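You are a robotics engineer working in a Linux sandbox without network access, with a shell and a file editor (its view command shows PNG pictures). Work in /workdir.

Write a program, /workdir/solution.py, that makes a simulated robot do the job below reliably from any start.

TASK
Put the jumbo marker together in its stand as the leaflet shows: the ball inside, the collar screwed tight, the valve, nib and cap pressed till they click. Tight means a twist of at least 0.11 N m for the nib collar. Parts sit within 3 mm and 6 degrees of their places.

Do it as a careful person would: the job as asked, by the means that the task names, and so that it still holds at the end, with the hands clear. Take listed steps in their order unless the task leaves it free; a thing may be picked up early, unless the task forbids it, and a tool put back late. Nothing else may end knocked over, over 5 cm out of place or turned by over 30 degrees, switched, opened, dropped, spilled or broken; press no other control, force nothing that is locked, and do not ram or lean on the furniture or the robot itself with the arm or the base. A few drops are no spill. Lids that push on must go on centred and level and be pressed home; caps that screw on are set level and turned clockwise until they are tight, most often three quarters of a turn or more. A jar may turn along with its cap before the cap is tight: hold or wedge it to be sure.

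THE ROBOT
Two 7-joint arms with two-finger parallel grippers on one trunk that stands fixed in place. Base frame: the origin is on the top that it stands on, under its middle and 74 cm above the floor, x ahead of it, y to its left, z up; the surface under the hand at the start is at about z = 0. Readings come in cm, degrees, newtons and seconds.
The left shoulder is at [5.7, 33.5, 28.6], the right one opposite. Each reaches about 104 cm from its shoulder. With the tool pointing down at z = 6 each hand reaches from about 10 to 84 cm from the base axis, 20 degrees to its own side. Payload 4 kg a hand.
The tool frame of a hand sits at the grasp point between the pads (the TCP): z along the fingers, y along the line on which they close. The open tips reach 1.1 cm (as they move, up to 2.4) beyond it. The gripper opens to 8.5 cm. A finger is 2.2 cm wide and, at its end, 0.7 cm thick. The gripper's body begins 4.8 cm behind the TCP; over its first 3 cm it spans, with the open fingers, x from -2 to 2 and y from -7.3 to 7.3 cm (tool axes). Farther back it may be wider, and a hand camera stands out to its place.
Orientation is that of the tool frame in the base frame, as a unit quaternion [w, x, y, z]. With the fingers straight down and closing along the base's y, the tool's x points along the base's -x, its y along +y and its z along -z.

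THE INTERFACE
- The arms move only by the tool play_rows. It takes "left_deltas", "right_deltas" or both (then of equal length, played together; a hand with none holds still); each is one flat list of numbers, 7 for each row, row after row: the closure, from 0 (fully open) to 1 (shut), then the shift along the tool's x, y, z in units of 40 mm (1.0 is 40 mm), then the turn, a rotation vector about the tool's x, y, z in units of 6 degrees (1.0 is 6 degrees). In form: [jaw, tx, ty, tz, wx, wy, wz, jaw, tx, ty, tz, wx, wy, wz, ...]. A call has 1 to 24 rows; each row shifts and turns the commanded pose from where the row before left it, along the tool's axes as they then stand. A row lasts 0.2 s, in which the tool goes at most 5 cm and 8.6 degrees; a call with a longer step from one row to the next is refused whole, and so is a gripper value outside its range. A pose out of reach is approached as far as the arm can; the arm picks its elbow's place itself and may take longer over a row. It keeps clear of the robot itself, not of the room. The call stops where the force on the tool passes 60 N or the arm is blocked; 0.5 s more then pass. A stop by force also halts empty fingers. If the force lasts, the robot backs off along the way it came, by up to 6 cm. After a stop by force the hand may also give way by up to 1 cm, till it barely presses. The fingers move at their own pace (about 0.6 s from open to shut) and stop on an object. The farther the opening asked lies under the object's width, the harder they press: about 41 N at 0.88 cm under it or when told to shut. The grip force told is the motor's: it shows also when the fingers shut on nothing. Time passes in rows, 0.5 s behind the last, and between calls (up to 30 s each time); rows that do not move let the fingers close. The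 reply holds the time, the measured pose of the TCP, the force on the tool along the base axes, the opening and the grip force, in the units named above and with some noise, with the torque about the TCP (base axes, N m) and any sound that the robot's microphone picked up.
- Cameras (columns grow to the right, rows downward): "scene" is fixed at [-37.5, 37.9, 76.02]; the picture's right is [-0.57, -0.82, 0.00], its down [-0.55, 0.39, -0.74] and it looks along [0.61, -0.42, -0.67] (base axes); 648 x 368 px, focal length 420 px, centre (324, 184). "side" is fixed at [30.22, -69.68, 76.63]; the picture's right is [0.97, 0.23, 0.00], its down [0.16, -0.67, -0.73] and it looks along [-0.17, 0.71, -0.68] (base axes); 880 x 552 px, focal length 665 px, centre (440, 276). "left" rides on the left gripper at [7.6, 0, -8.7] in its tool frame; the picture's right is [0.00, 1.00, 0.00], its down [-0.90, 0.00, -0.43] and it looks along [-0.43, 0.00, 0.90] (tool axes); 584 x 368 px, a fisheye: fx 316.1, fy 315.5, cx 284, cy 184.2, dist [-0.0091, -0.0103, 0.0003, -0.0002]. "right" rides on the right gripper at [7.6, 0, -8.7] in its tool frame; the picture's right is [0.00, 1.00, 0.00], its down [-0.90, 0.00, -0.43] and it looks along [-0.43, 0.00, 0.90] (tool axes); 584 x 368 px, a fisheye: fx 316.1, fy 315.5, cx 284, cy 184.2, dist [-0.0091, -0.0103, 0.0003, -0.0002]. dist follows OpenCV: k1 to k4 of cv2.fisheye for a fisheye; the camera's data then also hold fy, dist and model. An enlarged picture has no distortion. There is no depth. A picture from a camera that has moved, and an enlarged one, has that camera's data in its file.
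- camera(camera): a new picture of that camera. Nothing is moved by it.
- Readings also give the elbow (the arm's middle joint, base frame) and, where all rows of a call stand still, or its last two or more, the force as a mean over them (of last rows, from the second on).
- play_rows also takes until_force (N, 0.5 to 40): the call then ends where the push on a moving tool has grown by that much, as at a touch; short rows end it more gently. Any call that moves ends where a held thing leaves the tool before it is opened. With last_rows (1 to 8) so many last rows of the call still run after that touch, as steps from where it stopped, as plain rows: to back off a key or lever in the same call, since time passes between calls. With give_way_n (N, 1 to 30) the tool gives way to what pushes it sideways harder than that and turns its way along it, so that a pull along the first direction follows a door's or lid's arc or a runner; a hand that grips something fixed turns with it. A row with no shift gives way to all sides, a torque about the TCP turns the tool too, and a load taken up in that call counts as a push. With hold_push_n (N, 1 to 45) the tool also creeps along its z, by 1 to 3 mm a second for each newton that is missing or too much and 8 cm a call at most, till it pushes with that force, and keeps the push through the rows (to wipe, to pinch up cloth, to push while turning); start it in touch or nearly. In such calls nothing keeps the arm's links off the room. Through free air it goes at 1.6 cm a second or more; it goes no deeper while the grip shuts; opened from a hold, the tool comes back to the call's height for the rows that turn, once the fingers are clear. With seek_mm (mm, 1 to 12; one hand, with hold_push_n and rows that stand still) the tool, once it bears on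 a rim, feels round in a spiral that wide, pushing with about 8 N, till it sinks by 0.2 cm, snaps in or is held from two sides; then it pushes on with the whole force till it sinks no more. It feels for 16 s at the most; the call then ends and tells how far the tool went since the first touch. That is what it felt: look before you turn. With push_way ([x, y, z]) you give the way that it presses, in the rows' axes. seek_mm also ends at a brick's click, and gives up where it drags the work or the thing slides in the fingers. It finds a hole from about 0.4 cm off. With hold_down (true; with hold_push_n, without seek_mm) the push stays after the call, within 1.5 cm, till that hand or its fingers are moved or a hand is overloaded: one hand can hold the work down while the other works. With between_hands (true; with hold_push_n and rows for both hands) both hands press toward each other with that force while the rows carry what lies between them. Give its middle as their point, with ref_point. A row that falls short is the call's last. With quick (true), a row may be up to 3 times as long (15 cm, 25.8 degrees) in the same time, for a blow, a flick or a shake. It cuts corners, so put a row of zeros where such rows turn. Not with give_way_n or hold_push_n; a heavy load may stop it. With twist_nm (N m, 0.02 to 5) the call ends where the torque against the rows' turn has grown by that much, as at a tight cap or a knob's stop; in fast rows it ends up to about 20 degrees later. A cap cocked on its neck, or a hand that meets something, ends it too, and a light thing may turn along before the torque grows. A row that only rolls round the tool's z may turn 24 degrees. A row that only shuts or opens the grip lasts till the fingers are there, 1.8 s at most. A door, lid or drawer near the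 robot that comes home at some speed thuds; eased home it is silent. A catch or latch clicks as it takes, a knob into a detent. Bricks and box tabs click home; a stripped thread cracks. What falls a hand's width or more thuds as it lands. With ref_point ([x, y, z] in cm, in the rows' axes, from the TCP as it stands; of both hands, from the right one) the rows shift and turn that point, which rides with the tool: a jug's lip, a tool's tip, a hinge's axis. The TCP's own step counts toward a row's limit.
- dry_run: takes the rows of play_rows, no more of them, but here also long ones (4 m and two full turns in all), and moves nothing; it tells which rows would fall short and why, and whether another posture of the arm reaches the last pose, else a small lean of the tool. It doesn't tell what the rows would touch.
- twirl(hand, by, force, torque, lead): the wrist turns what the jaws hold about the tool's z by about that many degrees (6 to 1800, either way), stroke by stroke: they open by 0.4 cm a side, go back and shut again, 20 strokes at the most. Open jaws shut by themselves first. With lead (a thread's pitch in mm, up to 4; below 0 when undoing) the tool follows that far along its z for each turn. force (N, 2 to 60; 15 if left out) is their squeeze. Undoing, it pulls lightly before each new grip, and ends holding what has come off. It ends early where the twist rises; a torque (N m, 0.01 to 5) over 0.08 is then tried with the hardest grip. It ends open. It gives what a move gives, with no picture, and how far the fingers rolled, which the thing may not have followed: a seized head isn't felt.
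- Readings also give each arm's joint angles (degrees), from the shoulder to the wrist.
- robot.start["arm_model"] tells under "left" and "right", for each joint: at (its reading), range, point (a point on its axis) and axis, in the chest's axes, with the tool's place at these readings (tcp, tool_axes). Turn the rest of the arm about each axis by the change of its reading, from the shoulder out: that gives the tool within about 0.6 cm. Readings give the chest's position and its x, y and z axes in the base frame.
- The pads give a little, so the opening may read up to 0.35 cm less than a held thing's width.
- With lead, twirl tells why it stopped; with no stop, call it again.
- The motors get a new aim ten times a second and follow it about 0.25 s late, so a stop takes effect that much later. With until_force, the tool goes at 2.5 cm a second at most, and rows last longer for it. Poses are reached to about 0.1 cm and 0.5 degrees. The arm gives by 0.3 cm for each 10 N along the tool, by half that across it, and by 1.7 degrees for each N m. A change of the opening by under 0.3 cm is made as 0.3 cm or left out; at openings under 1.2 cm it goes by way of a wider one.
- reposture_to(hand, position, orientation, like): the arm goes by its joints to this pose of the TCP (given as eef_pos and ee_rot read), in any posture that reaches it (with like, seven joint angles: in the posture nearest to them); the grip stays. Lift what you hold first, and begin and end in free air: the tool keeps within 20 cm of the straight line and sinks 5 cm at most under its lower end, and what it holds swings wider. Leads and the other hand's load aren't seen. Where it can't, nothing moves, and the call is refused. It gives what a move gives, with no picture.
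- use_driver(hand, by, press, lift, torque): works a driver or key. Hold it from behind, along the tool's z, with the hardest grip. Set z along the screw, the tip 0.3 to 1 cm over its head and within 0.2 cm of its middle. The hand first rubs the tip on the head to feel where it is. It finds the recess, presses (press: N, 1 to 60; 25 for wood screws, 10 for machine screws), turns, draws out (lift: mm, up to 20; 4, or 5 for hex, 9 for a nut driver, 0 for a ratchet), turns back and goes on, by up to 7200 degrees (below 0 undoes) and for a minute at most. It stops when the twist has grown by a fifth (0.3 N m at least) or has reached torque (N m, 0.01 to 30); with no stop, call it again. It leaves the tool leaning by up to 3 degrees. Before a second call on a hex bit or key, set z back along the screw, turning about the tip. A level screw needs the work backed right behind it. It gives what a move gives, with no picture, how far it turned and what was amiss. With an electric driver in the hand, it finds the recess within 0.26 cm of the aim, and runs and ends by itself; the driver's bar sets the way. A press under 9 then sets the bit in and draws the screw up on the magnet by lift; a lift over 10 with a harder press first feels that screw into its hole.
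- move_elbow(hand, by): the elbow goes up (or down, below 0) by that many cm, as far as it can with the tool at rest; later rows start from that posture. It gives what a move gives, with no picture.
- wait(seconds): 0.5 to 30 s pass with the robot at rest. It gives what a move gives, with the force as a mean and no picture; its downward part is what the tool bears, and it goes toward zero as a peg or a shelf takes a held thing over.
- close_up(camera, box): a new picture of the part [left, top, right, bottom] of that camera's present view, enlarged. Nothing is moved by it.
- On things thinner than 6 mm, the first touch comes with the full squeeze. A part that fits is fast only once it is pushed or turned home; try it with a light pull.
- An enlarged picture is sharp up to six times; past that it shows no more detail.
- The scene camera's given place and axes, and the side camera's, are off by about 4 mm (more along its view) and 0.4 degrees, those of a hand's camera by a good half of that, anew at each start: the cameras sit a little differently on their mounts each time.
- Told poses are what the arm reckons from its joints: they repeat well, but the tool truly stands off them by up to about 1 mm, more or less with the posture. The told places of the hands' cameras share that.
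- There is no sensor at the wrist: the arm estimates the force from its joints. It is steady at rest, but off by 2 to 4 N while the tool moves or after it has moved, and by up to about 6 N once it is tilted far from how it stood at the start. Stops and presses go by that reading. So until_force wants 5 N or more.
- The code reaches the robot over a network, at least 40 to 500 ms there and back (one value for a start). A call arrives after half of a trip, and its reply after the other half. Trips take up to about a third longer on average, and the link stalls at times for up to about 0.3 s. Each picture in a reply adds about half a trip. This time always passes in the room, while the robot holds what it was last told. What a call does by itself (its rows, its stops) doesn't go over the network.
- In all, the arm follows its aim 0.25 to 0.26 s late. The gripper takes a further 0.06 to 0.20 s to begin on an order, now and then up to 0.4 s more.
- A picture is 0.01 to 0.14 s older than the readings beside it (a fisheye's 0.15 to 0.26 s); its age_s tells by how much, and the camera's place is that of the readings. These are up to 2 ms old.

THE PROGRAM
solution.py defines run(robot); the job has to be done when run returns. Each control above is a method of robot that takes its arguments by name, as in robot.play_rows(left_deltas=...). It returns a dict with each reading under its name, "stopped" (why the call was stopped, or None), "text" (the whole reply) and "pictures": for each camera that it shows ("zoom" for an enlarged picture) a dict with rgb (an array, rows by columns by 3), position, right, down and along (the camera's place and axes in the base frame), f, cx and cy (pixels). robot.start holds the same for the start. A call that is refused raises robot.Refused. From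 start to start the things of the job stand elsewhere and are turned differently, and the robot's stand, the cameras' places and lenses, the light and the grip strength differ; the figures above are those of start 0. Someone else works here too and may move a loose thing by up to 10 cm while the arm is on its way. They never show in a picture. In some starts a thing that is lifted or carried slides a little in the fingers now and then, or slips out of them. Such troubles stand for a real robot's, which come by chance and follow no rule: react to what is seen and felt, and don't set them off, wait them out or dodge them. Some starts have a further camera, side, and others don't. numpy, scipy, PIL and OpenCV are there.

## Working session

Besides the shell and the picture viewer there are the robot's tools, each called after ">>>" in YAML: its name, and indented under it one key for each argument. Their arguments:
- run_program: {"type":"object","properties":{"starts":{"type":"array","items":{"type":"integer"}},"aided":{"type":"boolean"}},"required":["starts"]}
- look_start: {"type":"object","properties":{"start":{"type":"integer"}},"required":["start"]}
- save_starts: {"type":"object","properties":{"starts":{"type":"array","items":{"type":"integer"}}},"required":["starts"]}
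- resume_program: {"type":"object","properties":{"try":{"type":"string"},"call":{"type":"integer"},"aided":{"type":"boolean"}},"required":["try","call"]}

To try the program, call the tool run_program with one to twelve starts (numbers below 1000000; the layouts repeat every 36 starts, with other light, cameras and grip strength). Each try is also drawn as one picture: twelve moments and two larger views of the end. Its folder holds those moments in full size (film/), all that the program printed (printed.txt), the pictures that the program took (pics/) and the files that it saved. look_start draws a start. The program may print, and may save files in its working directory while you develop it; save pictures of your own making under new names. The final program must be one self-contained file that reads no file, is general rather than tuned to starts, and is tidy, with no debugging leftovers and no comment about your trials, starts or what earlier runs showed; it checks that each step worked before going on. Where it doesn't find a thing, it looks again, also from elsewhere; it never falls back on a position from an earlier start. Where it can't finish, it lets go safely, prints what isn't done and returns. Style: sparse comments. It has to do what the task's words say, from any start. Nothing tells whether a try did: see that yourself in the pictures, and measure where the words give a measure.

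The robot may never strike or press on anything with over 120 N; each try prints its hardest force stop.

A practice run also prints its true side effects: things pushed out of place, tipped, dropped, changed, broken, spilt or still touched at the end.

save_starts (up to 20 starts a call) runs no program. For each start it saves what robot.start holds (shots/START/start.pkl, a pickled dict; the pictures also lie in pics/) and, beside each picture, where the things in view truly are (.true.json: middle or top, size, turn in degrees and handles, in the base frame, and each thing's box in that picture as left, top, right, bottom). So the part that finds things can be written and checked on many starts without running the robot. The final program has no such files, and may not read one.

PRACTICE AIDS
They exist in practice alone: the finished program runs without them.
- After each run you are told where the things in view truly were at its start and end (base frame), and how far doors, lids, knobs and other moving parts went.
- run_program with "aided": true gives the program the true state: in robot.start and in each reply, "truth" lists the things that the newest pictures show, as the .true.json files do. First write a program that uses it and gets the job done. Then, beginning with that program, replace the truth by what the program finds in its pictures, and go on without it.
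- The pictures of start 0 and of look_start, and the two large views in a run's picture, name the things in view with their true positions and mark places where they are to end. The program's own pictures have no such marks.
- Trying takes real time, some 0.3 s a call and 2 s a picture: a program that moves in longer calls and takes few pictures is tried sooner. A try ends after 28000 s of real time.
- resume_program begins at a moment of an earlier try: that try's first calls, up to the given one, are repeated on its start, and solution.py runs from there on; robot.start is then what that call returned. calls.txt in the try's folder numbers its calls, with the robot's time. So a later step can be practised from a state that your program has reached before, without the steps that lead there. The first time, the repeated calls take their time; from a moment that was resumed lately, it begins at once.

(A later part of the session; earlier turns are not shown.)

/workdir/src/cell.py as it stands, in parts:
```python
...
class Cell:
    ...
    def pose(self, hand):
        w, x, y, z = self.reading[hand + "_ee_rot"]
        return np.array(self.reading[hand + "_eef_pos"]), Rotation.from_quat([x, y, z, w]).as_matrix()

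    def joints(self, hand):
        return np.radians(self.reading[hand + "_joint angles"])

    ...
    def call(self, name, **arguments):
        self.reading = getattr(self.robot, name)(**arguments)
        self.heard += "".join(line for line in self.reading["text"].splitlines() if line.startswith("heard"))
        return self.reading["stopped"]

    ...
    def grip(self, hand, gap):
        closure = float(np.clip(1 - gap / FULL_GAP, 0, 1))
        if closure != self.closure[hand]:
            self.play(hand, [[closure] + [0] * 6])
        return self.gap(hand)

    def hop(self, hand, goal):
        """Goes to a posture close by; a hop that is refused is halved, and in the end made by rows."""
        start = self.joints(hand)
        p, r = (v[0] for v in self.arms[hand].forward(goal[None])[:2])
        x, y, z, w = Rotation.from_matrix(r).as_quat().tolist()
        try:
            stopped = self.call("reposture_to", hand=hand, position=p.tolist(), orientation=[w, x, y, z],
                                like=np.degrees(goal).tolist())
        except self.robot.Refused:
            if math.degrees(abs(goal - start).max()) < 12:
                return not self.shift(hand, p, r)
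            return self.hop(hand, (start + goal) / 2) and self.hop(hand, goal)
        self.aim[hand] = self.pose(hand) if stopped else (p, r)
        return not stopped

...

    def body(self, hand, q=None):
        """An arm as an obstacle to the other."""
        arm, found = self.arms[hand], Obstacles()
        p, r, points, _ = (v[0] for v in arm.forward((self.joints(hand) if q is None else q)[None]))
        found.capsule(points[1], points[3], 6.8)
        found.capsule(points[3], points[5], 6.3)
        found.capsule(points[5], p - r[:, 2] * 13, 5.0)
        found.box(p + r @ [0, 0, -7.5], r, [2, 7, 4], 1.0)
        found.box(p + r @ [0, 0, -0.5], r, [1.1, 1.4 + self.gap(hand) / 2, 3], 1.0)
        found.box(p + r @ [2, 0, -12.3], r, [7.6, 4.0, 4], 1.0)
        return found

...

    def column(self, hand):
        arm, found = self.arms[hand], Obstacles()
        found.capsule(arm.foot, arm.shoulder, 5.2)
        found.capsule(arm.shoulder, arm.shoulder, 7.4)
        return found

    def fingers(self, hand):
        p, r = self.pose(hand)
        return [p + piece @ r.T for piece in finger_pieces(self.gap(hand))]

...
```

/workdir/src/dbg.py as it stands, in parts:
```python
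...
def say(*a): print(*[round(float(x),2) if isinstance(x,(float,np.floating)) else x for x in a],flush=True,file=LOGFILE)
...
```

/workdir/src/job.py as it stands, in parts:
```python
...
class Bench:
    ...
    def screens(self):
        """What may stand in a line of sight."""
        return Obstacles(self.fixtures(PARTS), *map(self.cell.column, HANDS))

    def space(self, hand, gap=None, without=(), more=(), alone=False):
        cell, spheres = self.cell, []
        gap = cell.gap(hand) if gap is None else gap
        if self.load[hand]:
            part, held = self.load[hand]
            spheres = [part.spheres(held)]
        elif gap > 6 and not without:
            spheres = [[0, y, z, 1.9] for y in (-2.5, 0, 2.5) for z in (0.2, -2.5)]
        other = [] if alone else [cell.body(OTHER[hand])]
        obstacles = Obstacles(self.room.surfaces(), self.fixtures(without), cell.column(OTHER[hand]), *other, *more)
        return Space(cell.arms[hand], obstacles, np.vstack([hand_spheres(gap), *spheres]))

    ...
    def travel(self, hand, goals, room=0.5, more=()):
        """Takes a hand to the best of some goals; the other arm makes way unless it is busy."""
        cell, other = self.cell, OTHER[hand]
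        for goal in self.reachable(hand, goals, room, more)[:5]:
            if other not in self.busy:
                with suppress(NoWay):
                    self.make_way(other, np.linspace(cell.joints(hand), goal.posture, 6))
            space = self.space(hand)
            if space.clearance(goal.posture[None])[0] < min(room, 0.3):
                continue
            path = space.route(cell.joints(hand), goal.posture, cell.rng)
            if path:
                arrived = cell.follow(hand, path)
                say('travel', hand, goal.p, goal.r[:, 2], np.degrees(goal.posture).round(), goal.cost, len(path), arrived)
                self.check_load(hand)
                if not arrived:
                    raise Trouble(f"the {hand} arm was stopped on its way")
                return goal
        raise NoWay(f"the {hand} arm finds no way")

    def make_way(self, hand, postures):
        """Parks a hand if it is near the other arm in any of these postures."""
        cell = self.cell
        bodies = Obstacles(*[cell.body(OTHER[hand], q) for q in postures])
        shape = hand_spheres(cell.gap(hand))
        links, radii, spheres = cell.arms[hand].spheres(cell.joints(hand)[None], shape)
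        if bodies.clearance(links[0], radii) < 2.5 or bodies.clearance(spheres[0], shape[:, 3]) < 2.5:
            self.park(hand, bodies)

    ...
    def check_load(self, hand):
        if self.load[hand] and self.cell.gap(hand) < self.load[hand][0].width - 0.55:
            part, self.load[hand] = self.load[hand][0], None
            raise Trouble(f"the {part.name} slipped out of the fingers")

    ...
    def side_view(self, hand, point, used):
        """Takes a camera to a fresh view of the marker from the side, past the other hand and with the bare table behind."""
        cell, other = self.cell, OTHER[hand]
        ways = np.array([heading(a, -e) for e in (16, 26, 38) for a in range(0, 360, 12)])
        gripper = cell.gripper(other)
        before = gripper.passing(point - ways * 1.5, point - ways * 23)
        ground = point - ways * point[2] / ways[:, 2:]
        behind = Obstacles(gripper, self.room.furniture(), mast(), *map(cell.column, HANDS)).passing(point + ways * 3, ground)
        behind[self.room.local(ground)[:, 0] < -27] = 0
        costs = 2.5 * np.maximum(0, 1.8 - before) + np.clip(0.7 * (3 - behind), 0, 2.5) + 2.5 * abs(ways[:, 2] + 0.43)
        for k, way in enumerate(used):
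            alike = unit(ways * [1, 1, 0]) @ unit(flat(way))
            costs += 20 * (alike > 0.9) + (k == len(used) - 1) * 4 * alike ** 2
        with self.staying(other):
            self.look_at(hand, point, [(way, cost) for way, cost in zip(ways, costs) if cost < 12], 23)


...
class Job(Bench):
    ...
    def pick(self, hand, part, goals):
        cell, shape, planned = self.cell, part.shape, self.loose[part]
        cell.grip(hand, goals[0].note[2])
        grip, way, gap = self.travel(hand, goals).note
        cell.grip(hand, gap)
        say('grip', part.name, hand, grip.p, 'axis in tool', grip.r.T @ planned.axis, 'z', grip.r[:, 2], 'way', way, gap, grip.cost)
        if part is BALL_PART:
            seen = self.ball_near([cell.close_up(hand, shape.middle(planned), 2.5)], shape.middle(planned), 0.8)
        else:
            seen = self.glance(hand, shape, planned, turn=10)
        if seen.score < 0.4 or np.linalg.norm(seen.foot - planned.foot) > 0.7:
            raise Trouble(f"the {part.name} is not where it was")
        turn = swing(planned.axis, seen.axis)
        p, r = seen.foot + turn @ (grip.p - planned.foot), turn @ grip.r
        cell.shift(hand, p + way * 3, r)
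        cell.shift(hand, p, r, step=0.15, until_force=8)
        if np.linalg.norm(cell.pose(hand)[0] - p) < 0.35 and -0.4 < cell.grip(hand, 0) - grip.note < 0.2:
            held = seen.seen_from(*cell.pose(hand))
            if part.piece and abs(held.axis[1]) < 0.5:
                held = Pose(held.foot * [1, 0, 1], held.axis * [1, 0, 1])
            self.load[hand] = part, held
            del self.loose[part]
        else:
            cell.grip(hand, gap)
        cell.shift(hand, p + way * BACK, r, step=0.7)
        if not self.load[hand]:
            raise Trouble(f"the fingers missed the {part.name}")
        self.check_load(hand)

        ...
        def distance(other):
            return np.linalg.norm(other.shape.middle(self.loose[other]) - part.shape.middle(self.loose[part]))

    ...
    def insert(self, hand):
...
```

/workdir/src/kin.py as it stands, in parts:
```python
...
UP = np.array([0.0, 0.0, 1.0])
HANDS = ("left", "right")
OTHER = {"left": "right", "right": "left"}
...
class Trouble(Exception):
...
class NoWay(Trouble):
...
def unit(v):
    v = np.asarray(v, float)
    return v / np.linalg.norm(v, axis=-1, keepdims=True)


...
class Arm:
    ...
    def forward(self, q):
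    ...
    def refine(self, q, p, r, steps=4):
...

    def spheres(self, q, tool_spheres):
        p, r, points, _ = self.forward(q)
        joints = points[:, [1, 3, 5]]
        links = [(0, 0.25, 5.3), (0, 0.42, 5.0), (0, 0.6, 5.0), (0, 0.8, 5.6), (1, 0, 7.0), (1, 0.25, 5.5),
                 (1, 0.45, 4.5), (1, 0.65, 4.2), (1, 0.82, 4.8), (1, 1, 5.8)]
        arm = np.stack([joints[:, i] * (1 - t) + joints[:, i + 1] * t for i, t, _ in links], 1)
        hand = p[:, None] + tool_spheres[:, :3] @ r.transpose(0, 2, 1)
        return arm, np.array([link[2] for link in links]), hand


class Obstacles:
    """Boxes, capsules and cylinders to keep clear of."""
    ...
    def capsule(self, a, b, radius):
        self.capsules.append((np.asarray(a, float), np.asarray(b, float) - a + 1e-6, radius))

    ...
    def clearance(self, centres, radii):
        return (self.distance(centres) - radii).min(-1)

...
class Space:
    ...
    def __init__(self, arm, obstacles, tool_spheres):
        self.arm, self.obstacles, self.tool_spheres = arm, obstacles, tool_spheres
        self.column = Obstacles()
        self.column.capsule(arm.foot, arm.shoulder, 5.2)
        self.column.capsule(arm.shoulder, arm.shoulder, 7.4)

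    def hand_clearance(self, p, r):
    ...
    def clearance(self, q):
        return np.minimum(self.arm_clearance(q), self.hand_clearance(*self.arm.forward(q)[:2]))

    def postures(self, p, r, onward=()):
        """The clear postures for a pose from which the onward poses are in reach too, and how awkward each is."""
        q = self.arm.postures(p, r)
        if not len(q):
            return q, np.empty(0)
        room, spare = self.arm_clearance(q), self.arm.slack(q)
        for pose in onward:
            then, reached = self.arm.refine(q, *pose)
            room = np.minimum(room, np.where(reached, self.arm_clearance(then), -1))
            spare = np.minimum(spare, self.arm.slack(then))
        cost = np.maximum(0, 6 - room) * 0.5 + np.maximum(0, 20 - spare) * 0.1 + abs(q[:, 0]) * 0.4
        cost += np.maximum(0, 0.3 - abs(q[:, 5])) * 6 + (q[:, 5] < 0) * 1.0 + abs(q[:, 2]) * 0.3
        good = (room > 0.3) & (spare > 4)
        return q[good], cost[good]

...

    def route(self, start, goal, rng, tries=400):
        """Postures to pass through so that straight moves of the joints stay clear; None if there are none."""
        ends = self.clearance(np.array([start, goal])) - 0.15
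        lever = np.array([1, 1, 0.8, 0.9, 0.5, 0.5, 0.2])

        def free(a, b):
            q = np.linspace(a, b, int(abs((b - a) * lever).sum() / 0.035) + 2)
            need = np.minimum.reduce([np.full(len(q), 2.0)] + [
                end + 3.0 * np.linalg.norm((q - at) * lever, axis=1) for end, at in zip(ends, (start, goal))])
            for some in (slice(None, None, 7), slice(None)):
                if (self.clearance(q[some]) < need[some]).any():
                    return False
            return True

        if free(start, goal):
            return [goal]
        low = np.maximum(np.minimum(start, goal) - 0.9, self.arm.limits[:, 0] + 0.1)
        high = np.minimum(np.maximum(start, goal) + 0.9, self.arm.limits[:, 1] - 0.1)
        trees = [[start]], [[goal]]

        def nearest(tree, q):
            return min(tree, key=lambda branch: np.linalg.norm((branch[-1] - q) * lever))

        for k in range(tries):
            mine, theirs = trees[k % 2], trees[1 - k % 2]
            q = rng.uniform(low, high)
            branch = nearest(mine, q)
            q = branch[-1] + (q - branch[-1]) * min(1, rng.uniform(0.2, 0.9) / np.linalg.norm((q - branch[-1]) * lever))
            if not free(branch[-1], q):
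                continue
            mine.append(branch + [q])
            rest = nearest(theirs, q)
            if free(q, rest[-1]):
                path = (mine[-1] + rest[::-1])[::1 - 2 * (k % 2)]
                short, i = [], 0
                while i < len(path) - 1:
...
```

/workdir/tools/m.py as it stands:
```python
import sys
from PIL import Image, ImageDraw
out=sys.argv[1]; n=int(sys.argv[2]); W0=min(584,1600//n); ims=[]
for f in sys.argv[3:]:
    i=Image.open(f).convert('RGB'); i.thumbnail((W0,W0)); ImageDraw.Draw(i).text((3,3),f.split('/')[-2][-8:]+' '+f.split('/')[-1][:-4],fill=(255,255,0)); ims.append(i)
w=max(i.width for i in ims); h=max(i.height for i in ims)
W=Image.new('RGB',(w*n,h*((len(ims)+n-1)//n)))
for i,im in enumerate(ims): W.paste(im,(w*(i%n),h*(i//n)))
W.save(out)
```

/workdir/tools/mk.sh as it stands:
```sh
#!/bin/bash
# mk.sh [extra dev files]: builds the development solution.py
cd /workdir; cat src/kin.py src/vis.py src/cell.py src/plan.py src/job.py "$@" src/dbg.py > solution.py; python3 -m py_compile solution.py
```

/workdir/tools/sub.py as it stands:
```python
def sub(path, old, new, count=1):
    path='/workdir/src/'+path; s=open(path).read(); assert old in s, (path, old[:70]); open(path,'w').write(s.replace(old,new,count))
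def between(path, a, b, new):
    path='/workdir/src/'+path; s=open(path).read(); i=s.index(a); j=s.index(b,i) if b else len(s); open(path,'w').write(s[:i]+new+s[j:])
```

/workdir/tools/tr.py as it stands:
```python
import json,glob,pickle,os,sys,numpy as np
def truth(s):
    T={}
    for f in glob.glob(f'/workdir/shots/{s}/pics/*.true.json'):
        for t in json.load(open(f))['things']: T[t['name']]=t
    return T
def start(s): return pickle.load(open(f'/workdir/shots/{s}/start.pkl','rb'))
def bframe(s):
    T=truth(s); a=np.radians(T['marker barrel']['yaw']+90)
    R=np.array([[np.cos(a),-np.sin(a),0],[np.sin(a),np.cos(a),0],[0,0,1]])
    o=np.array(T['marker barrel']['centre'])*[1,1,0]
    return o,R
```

View /tmp/a.png

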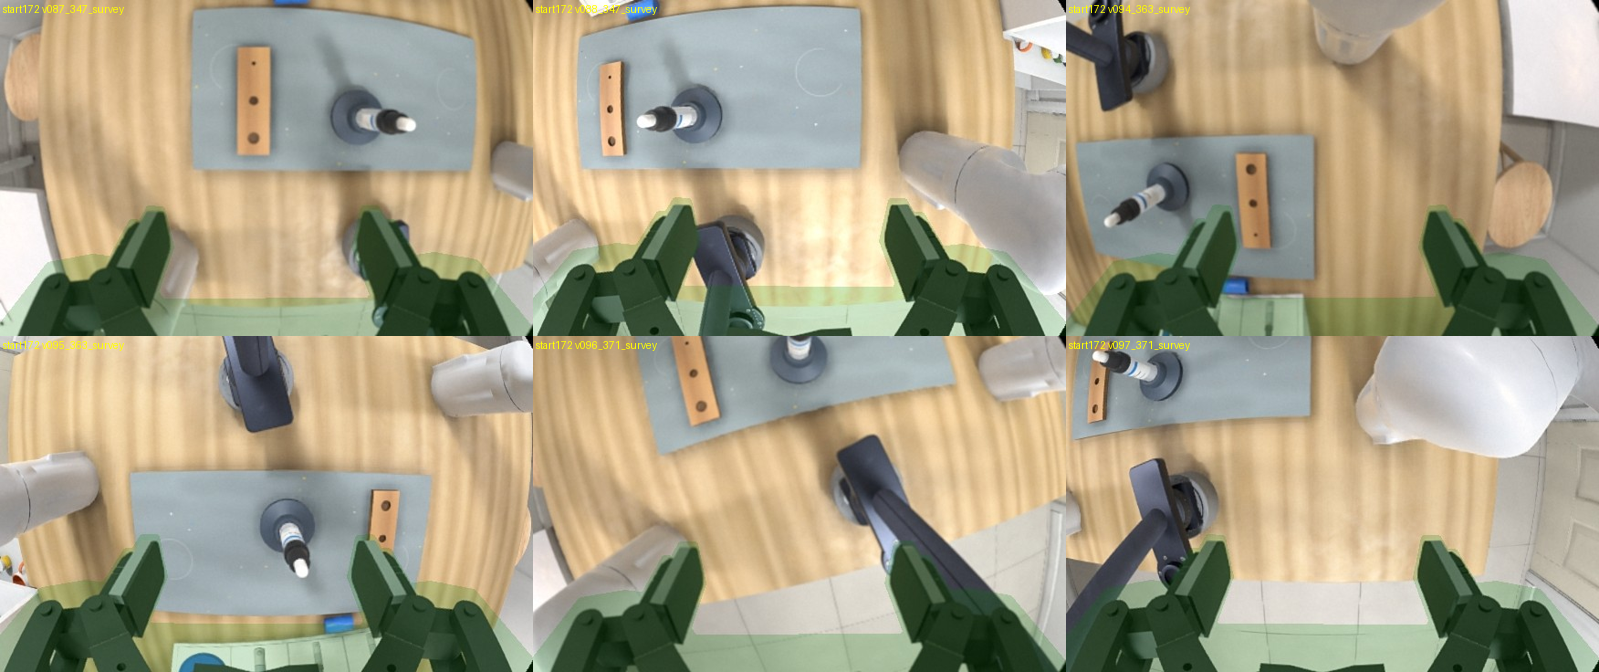

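```bash
cd /workdir && awk '/survey cap/{print} /inspect cap/{f=1} f' runs/026_start153/log.txt | grep -v -E '^  #.*(repo)|^travel|REFUSED' | head -50 | cut -c1-230; echo; grep -B8 -A8 "TROUBLE the valve" runs/026_start169/log.txt | grep -v -E '^travel' | cut -c1-220; grep -h -E '^(witness|sight|lined|inside)' runs/026_*/log.txt | awk '{print $1, $0}' | sed -E 's/centre.*//' | awk '{printf "%s:%s ", $1, ($1=="inside"? $0: $NF)} END{print ""}' | tr ' ' '\n' | grep -E '^(witness|sight|lined)' | sort | tr '\n' ' '
```

```text
survey cap 2 0.82 [ 25.58 -12.46   2.62] [-0.69  0.73 -0.01] 0.98 ('cap', [25.6, -12.4, 2.6], 'tilt', 90)
inspect cap [ 25.55 -12.43   2.61] [-0.69  0.73  0.  ] 0.98 0.79 ('cap', [25.6, -12.4, 2.6], 'tilt', 90)
options cap [('left', [2.1, 2.1]), ('right', [3.3, 3.4])]
  #205 play l t 469.6 [26.63, 40.51, 35.97] F [-1.2, 1.5, 0.0] gap 4.2 0.0  
grip cap left [ 25.39 -12.26   3.99] axis in tool [ 1. -0.  0.] z [-0.  0. -1.] way [0. 0. 1.] 4.2 0.45
glance [ 0.75 -0.57  0.  ] 0.86 0.44
TROUBLE the cap is not where it was
  #215 play l t 493.1 [26.64, 40.52, 35.99] F [-0.2, 1.2, -1.3] gap 8.53 0.0  
room [ 22.84   0.28 -12.8 ] 0.8 [ 44.84  -5.65 -21.99] 0.57
marker [22.52 -3.1   6.5 ] 0.41 [23.71 -3.2  11.84] 0.36 ('barrel', [22.7, 0.5, 7.4], 'tilt', 0)
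survey cap 1 0.84 [20.32 -7.57  2.61] [-0.7   0.71 -0.  ] 0.97 ('cap', [20.2, -7.6, 2.6], 'tilt', 90)
survey cap 1 0.84 [20.32 -7.57  2.61] [-0.7   0.71 -0.  ] 0.97 ('cap', [20.2, -7.6, 2.6], 'tilt', 90)
inspect cap [20.24 -7.65  2.6 ] [-0.7   0.71  0.  ] 0.98 0.79 ('cap', [20.2, -7.6, 2.6], 'tilt', 90)
options cap [('left', []), ('right', [])]
options cap [('left', [3.4, 3.5]), ('right', [9.6, 10.0])]
  #232 play l t 523.8 [32.04, 12.52, 31.77] F [0.1, 2.4, 1.0] gap 6.33 0.0  
grip cap left [20.04 -7.85  3.93] axis in tool [ 0.  1. -0.] z [ 0.15  0.15 -0.98] way [0. 0. 1.] 6.3 1.46
glance [0.01 0.   0.  ] 0.21 0.98
  #239 play l t 540.4 [20.04, -7.85, 6.88] F [-2.0, 2.6, 0.0] gap 6.33 0.0  
  #240 play l t 544.9 [20.14, -7.85, 3.88] F [-1.5, 2.3, 1.9] gap 6.33 0.1 {'until_force': 8} 
  #241 play l t 546.6 [20.05, -7.86, 3.88] F [-2.1, 4.3, 2.0] gap 4.88 30.1  
  #242 play l t 548.5 [20.06, -7.87, 8.36] F [-2.2, 2.7, -0.9] gap 4.88 30.9  
  #246 play l t 557.1 [28.66, -14.4, 5.14] F [-2.3, 2.9, -1.4] gap 4.88 30.4  
  #247 play l t 560.3 [28.73, -14.4, 3.95] F [-1.6, 2.5, 3.4] gap 4.88 30.5 {'until_force': 8} 
  #248 play l t 561.6 [28.71, -14.4, 3.94] F [-1.2, 1.0, -1.0] gap 6.12 0.1  
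  #249 play l t 562.8 [28.71, -14.37, 8.45] F [-0.7, 1.2, -1.6] gap 6.12 0.2  
inspect cap [ 28.57 -14.14   2.61] [0.87 0.5  0.  ] 0.98 0.76 ('cap', [28.6, -14.1, 2.6], 'tilt', 90)
options cap [('left', [2.8, 3.0]), ('right', [2.8, 2.9])]
  #259 play r t 588.6 [30.84, -14.96, 14.42] F [0.7, 1.6, -0.5] gap 4.16 0.1  
grip cap right [ 29.43 -13.65   4.09] axis in tool [ 0.94 -0.   -0.34] z [-0.3  -0.17 -0.94] way [0. 0. 1.] 4.2 0.61
glance [0.08 0.03 0.  ] 0.06 0.95
  #262 play r t 594.4 [29.57, -13.62, 7.09] F [3.1, 0.3, -0.7] gap 4.16 0.1  
  #263 play r t 598.9 [29.52, -13.64, 4.1] F [0.9, 0.6, 1.0] gap 4.16 0.0 {'until_force': 8} 
  #264 play r t 600.4 [29.52, -13.64, 4.12] F [0.8, 0.7, 1.0] gap 2.76 30.8  
  #265 play r t 602.3 [29.43, -13.63, 8.57] F [0.9, -0.2, -0.3] gap 2.76 31.0  
  #270 play l t 617.4 [26.66, 40.45, 35.95] F [-1.6, 0.8, -0.4] gap 8.53 0.1  
  crown [-1.21  0.87 -0.92] 0.36
  crown [ 0.13  0.58 -0.54] 0.36
  crown [ 0.61  1.37 -0.77] 0.26
  crown [-0.48 -0.71 -0.99] 0.25
TROUBLE the cap and the marker are not to be seen together
room [ 22.73   0.28 -13.08] 0.77 [ 45.01  -4.93 -22.08] 0.38
marker [22.71 -0.2   6.5 ] 0.34 [22.77  0.45 11.89] 0.74 ('barrel', [22.7, 0.5, 7.4], 'tilt', 0)
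  crown [ 0.08 -0.02  0.02] 0.79
  crown [ 0.02 -0.05 -0.02] 0.83
sight [ 0.03 -0.1  -0.05] 0.42 0.96 centre [22.82  0.4   0.  ] ('barrel', [22.7, 0.5, 7.4], 'tilt', 0) ('cap', [22.8, 0.5, 22.1], 'tilt', 0)
  #327 play r t 749.9 [23.45, -0.77, 22.39] F [1.4, 3.6, -2.2] gap 2.72 30.7  
  #328 play r t 750.6 [23.63, -0.81, 22.4] F [0.4, 4.8, -2.2] gap 2.72 30.8  
  #329 play r t 751.4 [23.44, -0.76, 22.5] F [0.2, 4.4, -2.7] gap 2.72 31.0  
  crown [-0.04  0.01 -0.03] 0.84

grip valve right [17.81 15.23  3.95] axis in tool [-1. -0. -0.] z [-0.11 -0.03 -0.99] way [0. 0. 1.] 2.59 2.36
glance [-0.03  0.03  0.  ] 0.1 0.97
  #54 play r t 81.4 [17.74, 15.26, 6.96] F [2.4, 1.2, 1.3] gap 2.59 0.1  
  #55 play r t 86.0 [17.84, 15.27, 3.96] F [3.0, 0.3, 1.6] gap 2.59 0.1 {'until_force': 8} 
  #56 play r t 87.2 [17.84, 15.27, 3.96] F [3.1, 0.7, 1.5] gap 1.15 41.0  
  #57 play r t 89.2 [17.88, 15.27, 8.5] F [1.5, 0.0, -0.2] gap 1.15 41.5  
  #58 repo r t 91.4 [42.67, 12.91, 23.05] F [2.4, -1.8, 2.2] gap 0.0 32.7  ['stopped (right hand): the held thing left the tool; the commanded pose is now the measured one']
TROUBLE the valve slipped out of the fingers
  #62 play r t 99.0 [42.12, 13.16, 22.67] F [1.8, 1.1, 0.6] gap 8.5 0.0  
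room [19.2   5.75 -4.68] 0.79 [40.36  9.51 -6.07] 0.64
marker [19.1   5.83  6.5 ] 0.68 [19.15  5.78  6.52] 0.74 ('barrel', [19.1, 5.8, 7.4], 'tilt', 0)
survey valve 2 0.87 [33.54 17.66  2.15] [0.91 0.4  0.11] 0.95 ('valve', [33.4, 17.7, 2.2], 'tilt', 83)
survey collar 2 0.83 [13.27 -3.59  2.53] [ 0.98 -0.09 -0.16] 0.79 ('collar', [13.2, -3.6, 2.5], 'tilt', 99)
survey nib 2 0.87 [11.52 27.14  0.6 ] [-0.15 -0.99 -0.  ] 0.86 ('nib', [11.4, 27.2, 0.6], 'tilt', 90)
lined:0.14 lined:0.39 lined:0.4 lined:0.53 lined:0.54 lined:0.57 lined:0.6 lined:0.6 lined:0.62 lined:0.62 lined:0.66 lined:0.66 lined:0.68 lined:0.7 lined:0.7 lined:0.7 lined:0.7 lined:0.73 lined:0.74 lined:0.74 lined:0.76 lined:0.79 lined:0.81 lined:0.81 lined:0.84 lined:0.85 lined:0.86 lined:0.86 lined:0.88 lined:0.89 lined:0.93 lined:0.93 lined:0.93 lined:0.94 lined:0.94 lined:0.94 lined:0.95 lined:0.95 lined:0.95 lined:0.95 lined:0.95 lined:0.96 lined:0.97 lined:0.97 lined:0.97 sight:0.36 sight:0.36 sight:0.36 sight:0.37 sight:0.37 sight:0.38 sight:0.39 sight:0.4 sight:0.41 sight:0.42 sight:0.44 sight:0.44 sight:0.46 sight:0.48 sight:0.53 sight:0.53 sight:0.53 sight:0.57 sight:0.65 sight:0.66 sight:0.66 sight:0.67 sight:0.68 sight:0.71 sight:0.74 sight:0.77 sight:0.81 sight:0.82 sight:0.83 sight:0.84 sight:0.87 sight:0.88 sight:0.88 sight:0.88 sight:0.9 sight:0.9 sight:0.9 sight:0.9 sight:0.9 sight:0.91 sight:0.93 sight:0.93 sight:0.93 sight:0.94 sight:0.94 sight:0.94 sight:0.95 sight:0.95 sight:0.95 sight:0.95 sight:0.95 sight:0.95 sight:0.96 sight:0.96 sight:0.96 witness:0.28 witness:0.29 witness:0.3 witness:0.31 witness:0.35 witness:0.35 witness:0.35 witness:0.36 witness:0.36 witness:0.37 witness:0.38 witness:0.38 witness:0.4 witness:0.4 witness:0.59 witness:0.6 witness:0.65 witness:0.68 witness:0.7 witness:0.72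 witness:0.74 witness:0.77 witness:0.79 witness:0.81 witness:0.81 witness:0.82 witness:0.82 witness:0.82 witness:0.82 witness:0.83 witness:0.83 witness:0.85 witness:0.86 witness:0.87 witness:0.88 witness:0.88 witness:0.88 witness:0.9 witness:0.9 witness:0.91 witness:0.94 witness:0.94 witness:0.95 witness:0.95 witness:0.96 witness:0.96 witness:0.96 witness:0.96 witness:0.96 witness:0.96 witness:0.97 witness:0.97 witness:0.98 
```

```bash
cd /workdir && for f in runs/026_*/log.txt; do grep -E '^(sight|lined|lowered nib)' $f | grep -B6 'lowered nib' | grep -E "nib|lined" | sed "s|^|${f:14:3} |" | sed -E "s/centre.*'nib'/nib/" | cut -c1-130; done
```

```text
145 lined up [-0.01  0.01 -0.02] 0.62 0.84
145 lined up [-0.03  0.   -0.03] 2.04 0.79
145 sight [0.08 0.05 0.02] 1.41 0.53 nib, [19.9, 1.4, 19.4], 'tilt', 0)
145 lined up [-0.03  0.01 -0.01] 2.28 0.62
145 lowered nib 14.41 14.38 ('nib', [19.8, 1.4, 16.2], 'tilt', 1)
149 lined up [-0.01 -0.01 -0.  ] 0.9 0.94
149 lined up [-0.1   0.02 -0.07] 0.76 0.73
149 sight [-0.01  0.04  0.04] 0.42 0.57 nib, [18.4, -0.1, 19.5], 'tilt', 0)
149 lined up [-0.   -0.04 -0.04] 0.2 0.53
149 lowered nib 14.37 14.38 ('nib', [18.4, -0.2, 16.2], 'tilt', 1)
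151 lined up [ 0.01 -0.    0.02] 0.56 0.95
151 lined up [-0.01  0.02 -0.03] 0.12 0.7
151 sight [ 0.13 -0.1   0.01] 0.56 0.48 nib, [31.4, -16.7, 19.4], 'tilt', 0)
151 lined up [ 0.1   0.06 -0.09] 1.56 0.54
151 lowered nib 14.39 14.38 ('nib', [31.4, -16.7, 16.2], 'tilt', 1)
152 lined up [-0.02 -0.01 -0.  ] 0.21 0.95
152 lined up [ 0.   -0.   -0.01] 0.09 0.93
152 sight [0.   0.08 0.03] 2.18 0.44 nib, [18.2, -1.9, 19.4], 'tilt', 0)
152 lined up [-0.06  0.02 -0.06] 0.37 0.7
152 lowered nib 14.43 14.38 ('nib', [18.2, -1.8, 16.2], 'tilt', 2)
153 lined up [ 0.01  0.01 -0.01] 0.5 0.96
153 lined up [-0.02 -0.04 -0.04] 0.28 0.76
153 sight [ 0.03 -0.04  0.07] 0.96 0.66 nib, [22.7, 0.4, 19.4], 'tilt', 0)
153 lined up [-0.04  0.   -0.04] 3.08 0.4
153 lowered nib 14.41 14.38 ('nib', [22.7, 0.4, 16.2], 'tilt', 1)
155 sight [-0.03 -0.07 -0.14] 1.15 0.53 nib, [21.0, 4.7, 19.3], 'tilt', 0)
155 lined up [0.05 0.06 0.  ] 4.01 0.39
155 sight [-0.04  0.03 -0.03] 1.2 0.39 nib, [21.0, 4.8, 19.4], 'tilt', 1)
155 sight [ 0.03  0.08 -0.04] 1.73 0.36 nib, [21.0, 4.8, 19.4], 'tilt', 1)
155 sight [ 0.01  0.07 -0.04] 1.15 0.74 nib, [21.0, 4.8, 19.4], 'tilt', 1)
155 lined up [-0.04  0.01 -0.02] 1.43 0.7
155 lowered nib 14.34 14.38 ('nib', [21.0, 4.9, 16.2], 'tilt', 0)
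157 lined up [ 0.17 -0.1  -0.41] 0.7 0.57
157 sight [ 0.06  0.01 -0.03] 0.29 0.46 nib, [21.0, 9.8, 19.3], 'tilt', 1)
157 lined up [ 0.03 -0.12 -0.15] 0.35 0.14
157 sight [-0.09  0.01  0.01] 0.17 0.41 nib, [21.1, 9.7, 19.4], 'tilt', 0)
157 sight [-0.03  0.   -0.  ] 1.82 0.42 nib, [21.1, 9.7, 19.4], 'tilt', 0)
157 lined up [-0.04  0.02 -0.06] 0.53 0.86
157 lowered nib 14.39 14.38 ('nib', [21.0, 9.8, 16.2], 'tilt', 2)
158 lined up [0.02 0.02 0.03] 0.1 0.95
158 lined up [-0.01 -0.04 -0.03] 0.43 0.66
158 sight [0.1  0.03 0.04] 0.11 0.66 nib, [22.1, 7.0, 19.4], 'tilt', 1)
158 lined up [ 0.02  0.06 -0.03] 3.06 0.7
158 lowered nib 14.41 14.38 ('nib', [22.1, 7.0, 16.2], 'tilt', 0)
172 sight [ 0.11 -0.03 -0.13] 0.08 0.65 nib, [21.2, -0.6, 19.3], 'tilt', 0)
172 lined up [-0.03  0.09 -0.18] 0.09 0.6
172 sight [ 0.02  0.13 -0.01] 0.45 0.37 nib, [21.2, -0.5, 19.4], 'tilt', 0)
172 sight [-0.36 -0.02  0.15] 0.89 0.36 nib, [21.2, -0.5, 19.4], 'tilt', 0)
172 sight [-0.18 -0.36 -0.21] 1.37 0.53 nib, [21.2, -0.5, 19.4], 'tilt', 0)
172 lined up [-0.05  0.05  0.02] 0.05 0.6
172 lowered nib 15.65 14.38 ('nib', [21.3, -0.1, 17.7], 'tilt', 2)
172 sight [0.12 0.45 0.22] 2.16 0.36 nib, [21.4, -0.1, 19.6], 'tilt', 2)
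172 sight [0.12 0.42 0.23] 1.57 0.44 nib, [21.4, -0.1, 19.6], 'tilt', 2)
172 lined up [ 0.01 -0.01 -0.02] 0.76 0.85
172 lowered nib 14.37 14.38 ('nib', [21.1, -0.6, 16.2], 'tilt', 0)
```

```bash
cd /workdir && python3 - <<'EOF'
import glob,re
out=[]
for run in ('155','157','172'):
    fs=sorted(glob.glob('/workdir/runs/026_start%s/v*_sight.jpg'%run))
    lines=[l for l in open('/workdir/runs/026_start%s/log.txt'%run) if l.startswith('sight')]
    k=[i for i,l in enumerate(lines) if "'nib'" in l]
    for i in (k[1:3] if run!='172' else k[1:5]): out+=fs[2*i:2*i+2]
import subprocess; subprocess.run(['python3','tools/m.py','/tmp/a.png','4']+out)
EOF
```

```text
(no output)
```

View /tmp/a.png

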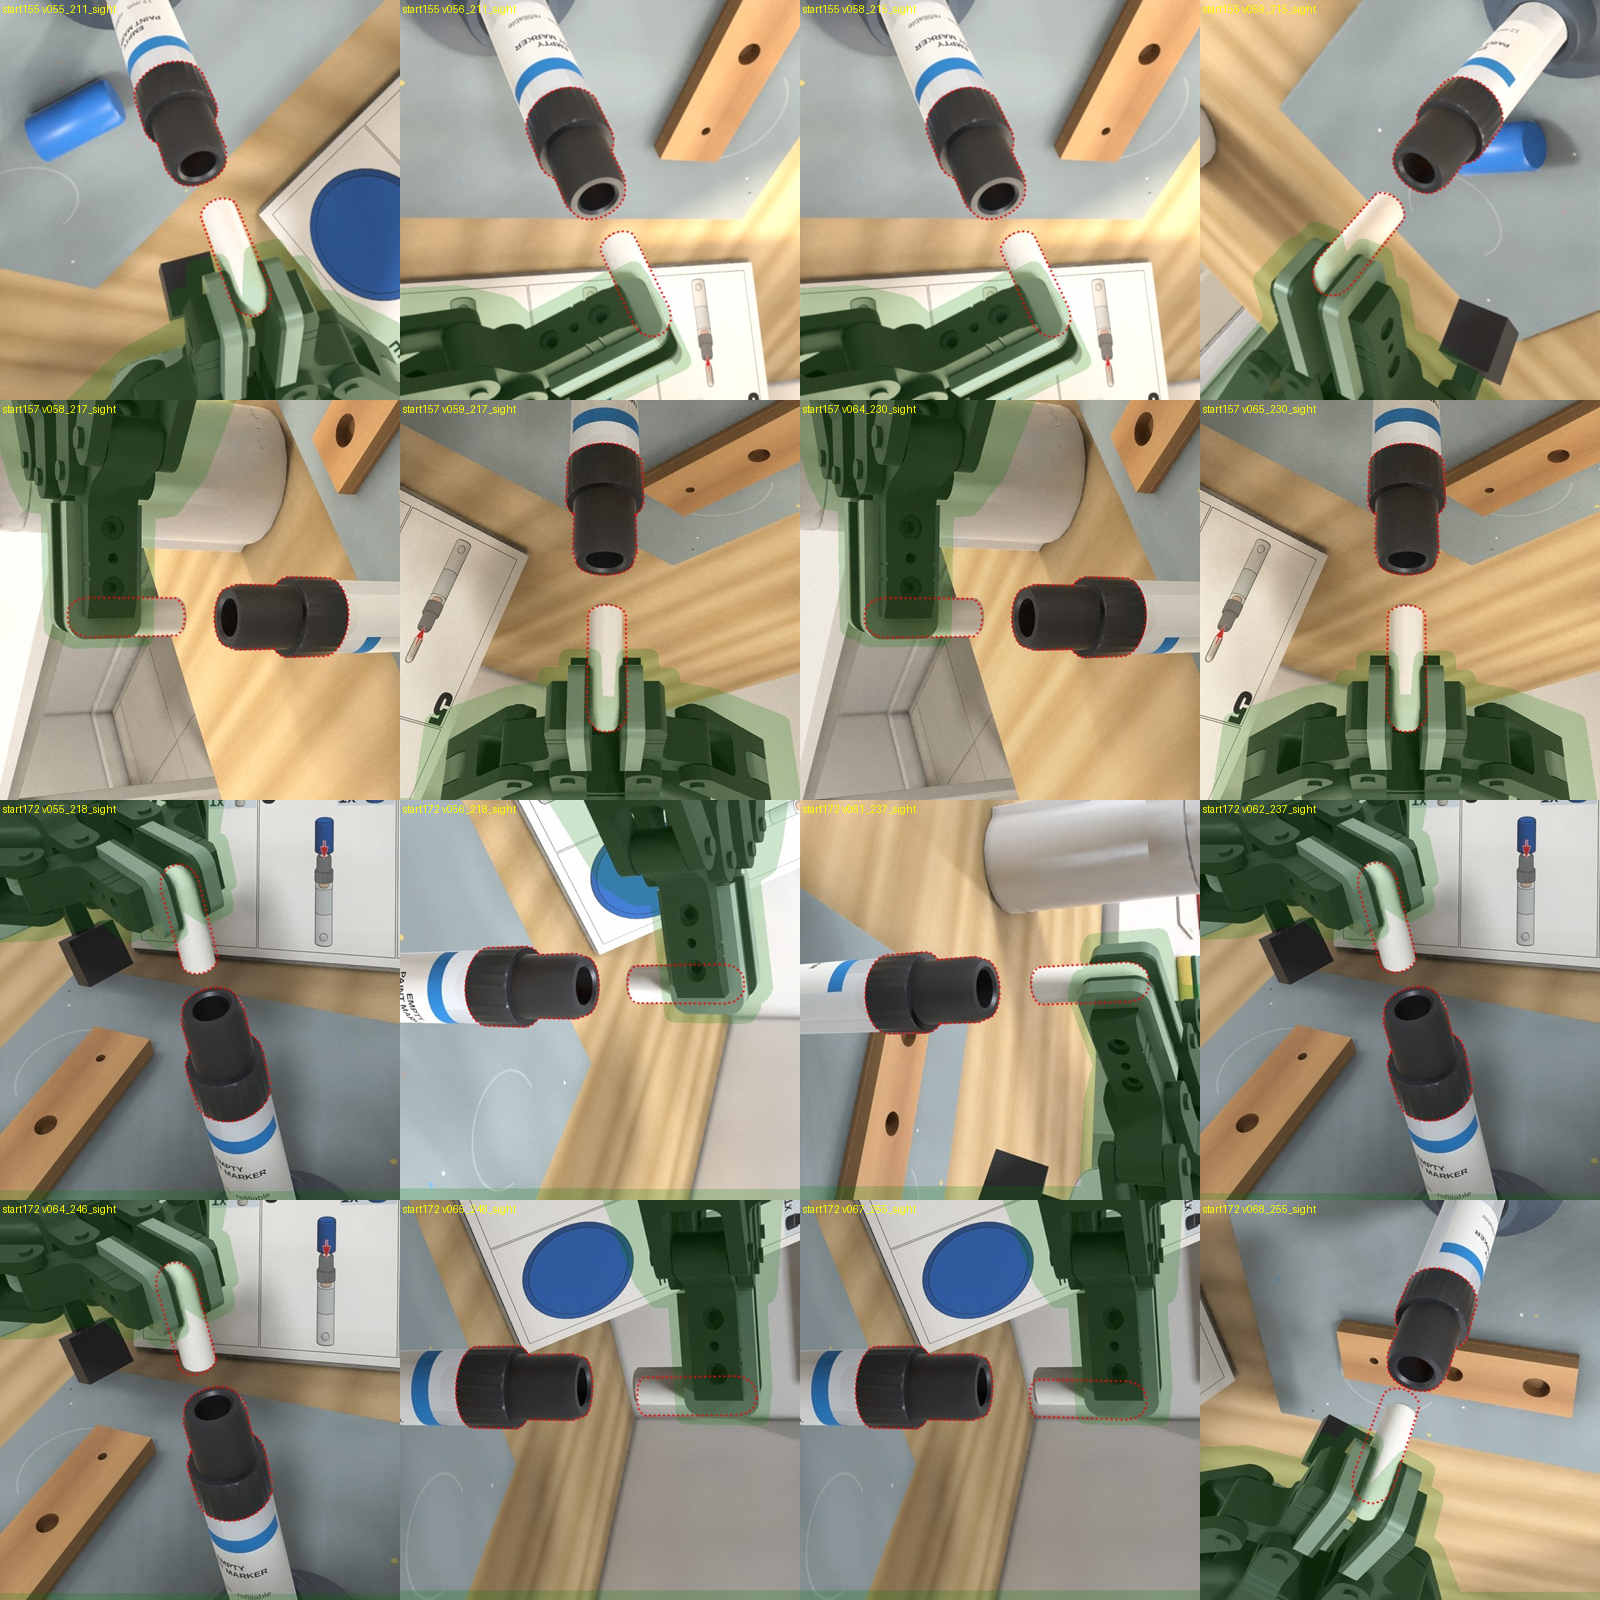

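```bash
cd /workdir && cat > /tmp/e.py <<'EOF'
exec(open('/workdir/tools/sub.py').read())
sub('kin.py','''    def spheres(self, q, tool_spheres):''','''    def oddness(self, q):
        """Over 0 where the hand points up or the elbow hangs under the arm, which the robot's own planner shuns."""
        _, r, points, _ = self.forward(q)
        line, elbow = unit(points[:, 5] - points[:, 1]), points[:, 3] - points[:, 1]
        return np.maximum(r[:, 2, 2] - 0.08, -unit(elbow - line * (elbow * line).sum(1, keepdims=True))[:, 2])

    def arched(self, start, goal, lift):
        """Postures from start to goal that take the tool along an arch over the straight line."""
        t = np.linspace(0, 1, int(abs(goal - start).max() / 0.5) + 4)[1:-1, None]
        q, (a, b) = start + t * (goal - start), self.forward(np.array([start, goal]))[0]
        q, _ = self.refine(q, a + t * (b - a) + UP * lift * np.sin(np.pi * t), self.forward(q)[1], 8)
        return [*np.clip(q, self.limits[:, 0] + 0.06, self.limits[:, 1] - 0.06), goal]

    def column(self):
        found = Obstacles()
        found.capsule(self.foot, self.shoulder, 4.9)
        found.capsule(self.shoulder, self.shoulder, 7.4)
        return found

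    def spheres(self, q, tool_spheres):''')
sub('kin.py','''        self.arm, self.obstacles, self.tool_spheres = arm, obstacles, tool_spheres
        self.column = Obstacles()
        self.column.capsule(arm.foot, arm.shoulder, 5.2)
        self.column.capsule(arm.shoulder, arm.shoulder, 7.4)
''','''        self.arm, self.obstacles, self.tool_spheres, self.column = arm, obstacles, tool_spheres, arm.column()
''')
sub('kin.py','''abs(q[:, 2]) * 0.3
''','''abs(q[:, 2]) * 0.3
        cost += np.maximum(0, -self.arm.forward(q)[2][:, 3, 0]) * 0.06 + np.maximum(0, self.arm.oddness(q)) * 10
''')
between('kin.py','''    def route(self''','''        low = np.maximum(''','''    def route(self, start, goal, rng, leash, refused):
        """Postures to pass through so that straight moves of the joints stay clear; None if there are none.

        The tool keeps within the leash of the straight line, and the arm away from postures that were refused.
        """
        ends, lever, line = np.array([start, goal]), np.array([1, 1, 0.8, 0.9, 0.5, 0.5, 0.2]), Obstacles()
        room, odd = self.clearance(ends) - 0.15, max(0, self.arm.oddness(ends).max()) + 0.04
        line.capsule(*self.arm.forward(ends)[0], leash)

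        def apart(a, b):
            return np.linalg.norm((a - b) * lever, axis=-1)

        def free(a, b):
            q = np.linspace(a, b, int(abs((b - a) * lever).sum() / 0.035) + 2)
            need = np.minimum(2, (room + 3 * apart(q[:, None], ends)).min(1))
            if any(apart(q, shunned).min() < min(0.25, 0.9 * apart(start, shunned)) for shunned in refused):
                return False
            return (self.arm.oddness(q).max() < odd and line.distance(self.arm.forward(q)[0]).max() < 0
                    and all((self.clearance(q[::step]) > need[::step]).all() for step in (7, 1)))

        def shortened(path):
            short, i = [], 0
            while i < len(path) - 1:
                i = next(j for j in range(len(path) - 1, i, -1) if j == i + 1 or free(path[i], path[j]))
                short.append(path[i])
            return short

        for path in [goal], *(self.arm.arched(start, goal, lift) for lift in (4, 8, 14)):
            if all(map(free, [start, *path], path)):
                return shortened([start, *path])
''')
between('kin.py','''        def nearest(tree, q):''',None,'''        def nearest(tree, q):
            return tree[apart(np.array([branch[-1] for branch in tree]), q).argmin()]

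        for k in range(600):
            mine, theirs = trees[k % 2], trees[1 - k % 2]
            q = rng.uniform(low, high)
            branch = nearest(mine, q)
            q = branch[-1] + (q - branch[-1]) * min(1, rng.uniform(0.1, 0.9) / apart(q, branch[-1]))
            if free(branch[-1], q):
                mine.append(branch + [q])
                rest = nearest(theirs, q)
                if free(q, rest[-1]):
                    return shortened((mine[-1] + rest[::-1])[::1 - 2 * (k % 2)])
        return None
''')
between('cell.py','''    def hop(self''','''    def body(self''','''    def hop(self, hand, goal, halvings=2):
        """Goes to a posture close by, in halves if that is refused; tells whether the arm then stands as asked."""
        p, r, points, _ = (v[0] for v in self.arms[hand].forward(goal[None]))
        x, y, z, w = Rotation.from_matrix(r).as_quat().tolist()
        try:
            stopped = self.call("reposture_to", hand=hand, position=p.tolist(), orientation=[w, x, y, z],
                                like=np.degrees(goal).tolist())
        except self.robot.Refused:
            return halvings > 0 and all(self.hop(hand, q, halvings - 1) for q in ((self.joints(hand) + goal) / 2, goal))
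        self.aim[hand] = self.pose(hand) if stopped else (p, r)
        if stopped:
            raise Trouble(f"the {hand} arm was stopped on its way")
        now = self.joints(hand)
        return np.linalg.norm(self.arms[hand].forward(now[None])[2][0, 3] - points[3]) < 3 and abs(now - goal)[4:].max() < 0.3

    def follow(self, hand, postures):
        """Passes through postures in short hops; if the arm does not take one of these, gives it back."""
        for goal in postures:
            hops = math.ceil(math.degrees(abs((goal - self.joints(hand)) * [1, 1, 1, 1, 0.8, 0.8, 0.4]).max()) / 40)
            for left in range(hops, 0, -1):
                q = self.joints(hand) + (goal - self.joints(hand)) / left
                if not self.hop(hand, q):
                    return q

''')
between('cell.py','''    def column(self, hand)''','''    def fingers(self''','''    def columns(self):
        return Obstacles(*[arm.column() for arm in self.arms.values()])

''')
s=open('/workdir/src/job.py').read()
s=s.replace('*map(self.cell.column, HANDS)','self.cell.columns()').replace('*map(cell.column, HANDS)','cell.columns()').replace('cell.column(OTHER[hand])','cell.arms[OTHER[hand]].column()')
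open('/workdir/src/job.py','w').write(s)
between('job.py','''            space = self.space(hand)
            if space.clearance(goal.posture''','''    def make_way''','''            try:
                if self.space(hand).clearance(goal.posture[None])[0] > min(room, 0.3) and self.take_posture(hand, goal.posture):
                    say('travel', hand, goal.p, goal.r[:, 2], np.degrees(goal.posture).round(), goal.cost)
                    return goal
            finally:
                self.check_load(hand)
        raise NoWay(f"the {hand} arm finds no way")

    def take_posture(self, hand, posture):
        """Finds a way and goes it, carrying a load straight if it can; plans anew where the robot does otherwise."""
        cell, space, refused = self.cell, self.space(hand), []
        while len(refused) < 3:
            paths = (space.route(cell.joints(hand), posture, cell.rng, leash, refused) for leash in (9, 18, 99)[2 * (not self.load[hand]):])
            path = next(filter(None, paths), None)
            say('  route', hand, path and len(path), len(refused))
            if not path:
                break
            refused.append(cell.follow(hand, path))
            if refused[-1] is None:
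                return True
        return False

''')
sub('job.py','''and -0.4 < cell.grip(hand, 0) - grip.note < 0.2:''','''and max(0.65, grip.note - 0.7) < cell.grip(hand, 0) < grip.note + 0.25:''')
EOF
python3 /tmp/e.py && tools/mk.sh && grep -n "column" src/job.py; python3 - <<'EOF'
import sys; sys.path.insert(0,'/workdir/tools')
from tr import truth
t=truth(3); 
for k,v in (t.items() if isinstance(t,dict) else enumerate(t)):
    if 'stand' in str(v) or 'stand' in str(k): print(k,v)
EOF
```

```text
30:        return Obstacles(self.fixtures(PARTS), self.cell.columns())
41:        obstacles = Obstacles(self.room.surfaces(), self.fixtures(without), cell.arms[OTHER[hand]].column(), *other, *more)
256:        behind = Obstacles(gripper, self.room.furniture(), mast(), cell.columns()).passing(point + ways * 3, ground)
293:        things = Obstacles(self.fixtures((part,)), self.cell.arms[OTHER[hand]].column())
380:        shape, things = part.shape, Obstacles(self.fixtures(), cell.columns())
marker stand {'name': 'marker stand', 'centre': [15.4, 1.1, 3.2], 'size': [8.0, 8.0, 3.9], 'yaw': -85.0, 'tilt': 0, 'foot_top_z': [1.2, 5.1], 'box': [206, -68, 267, -15]}
```

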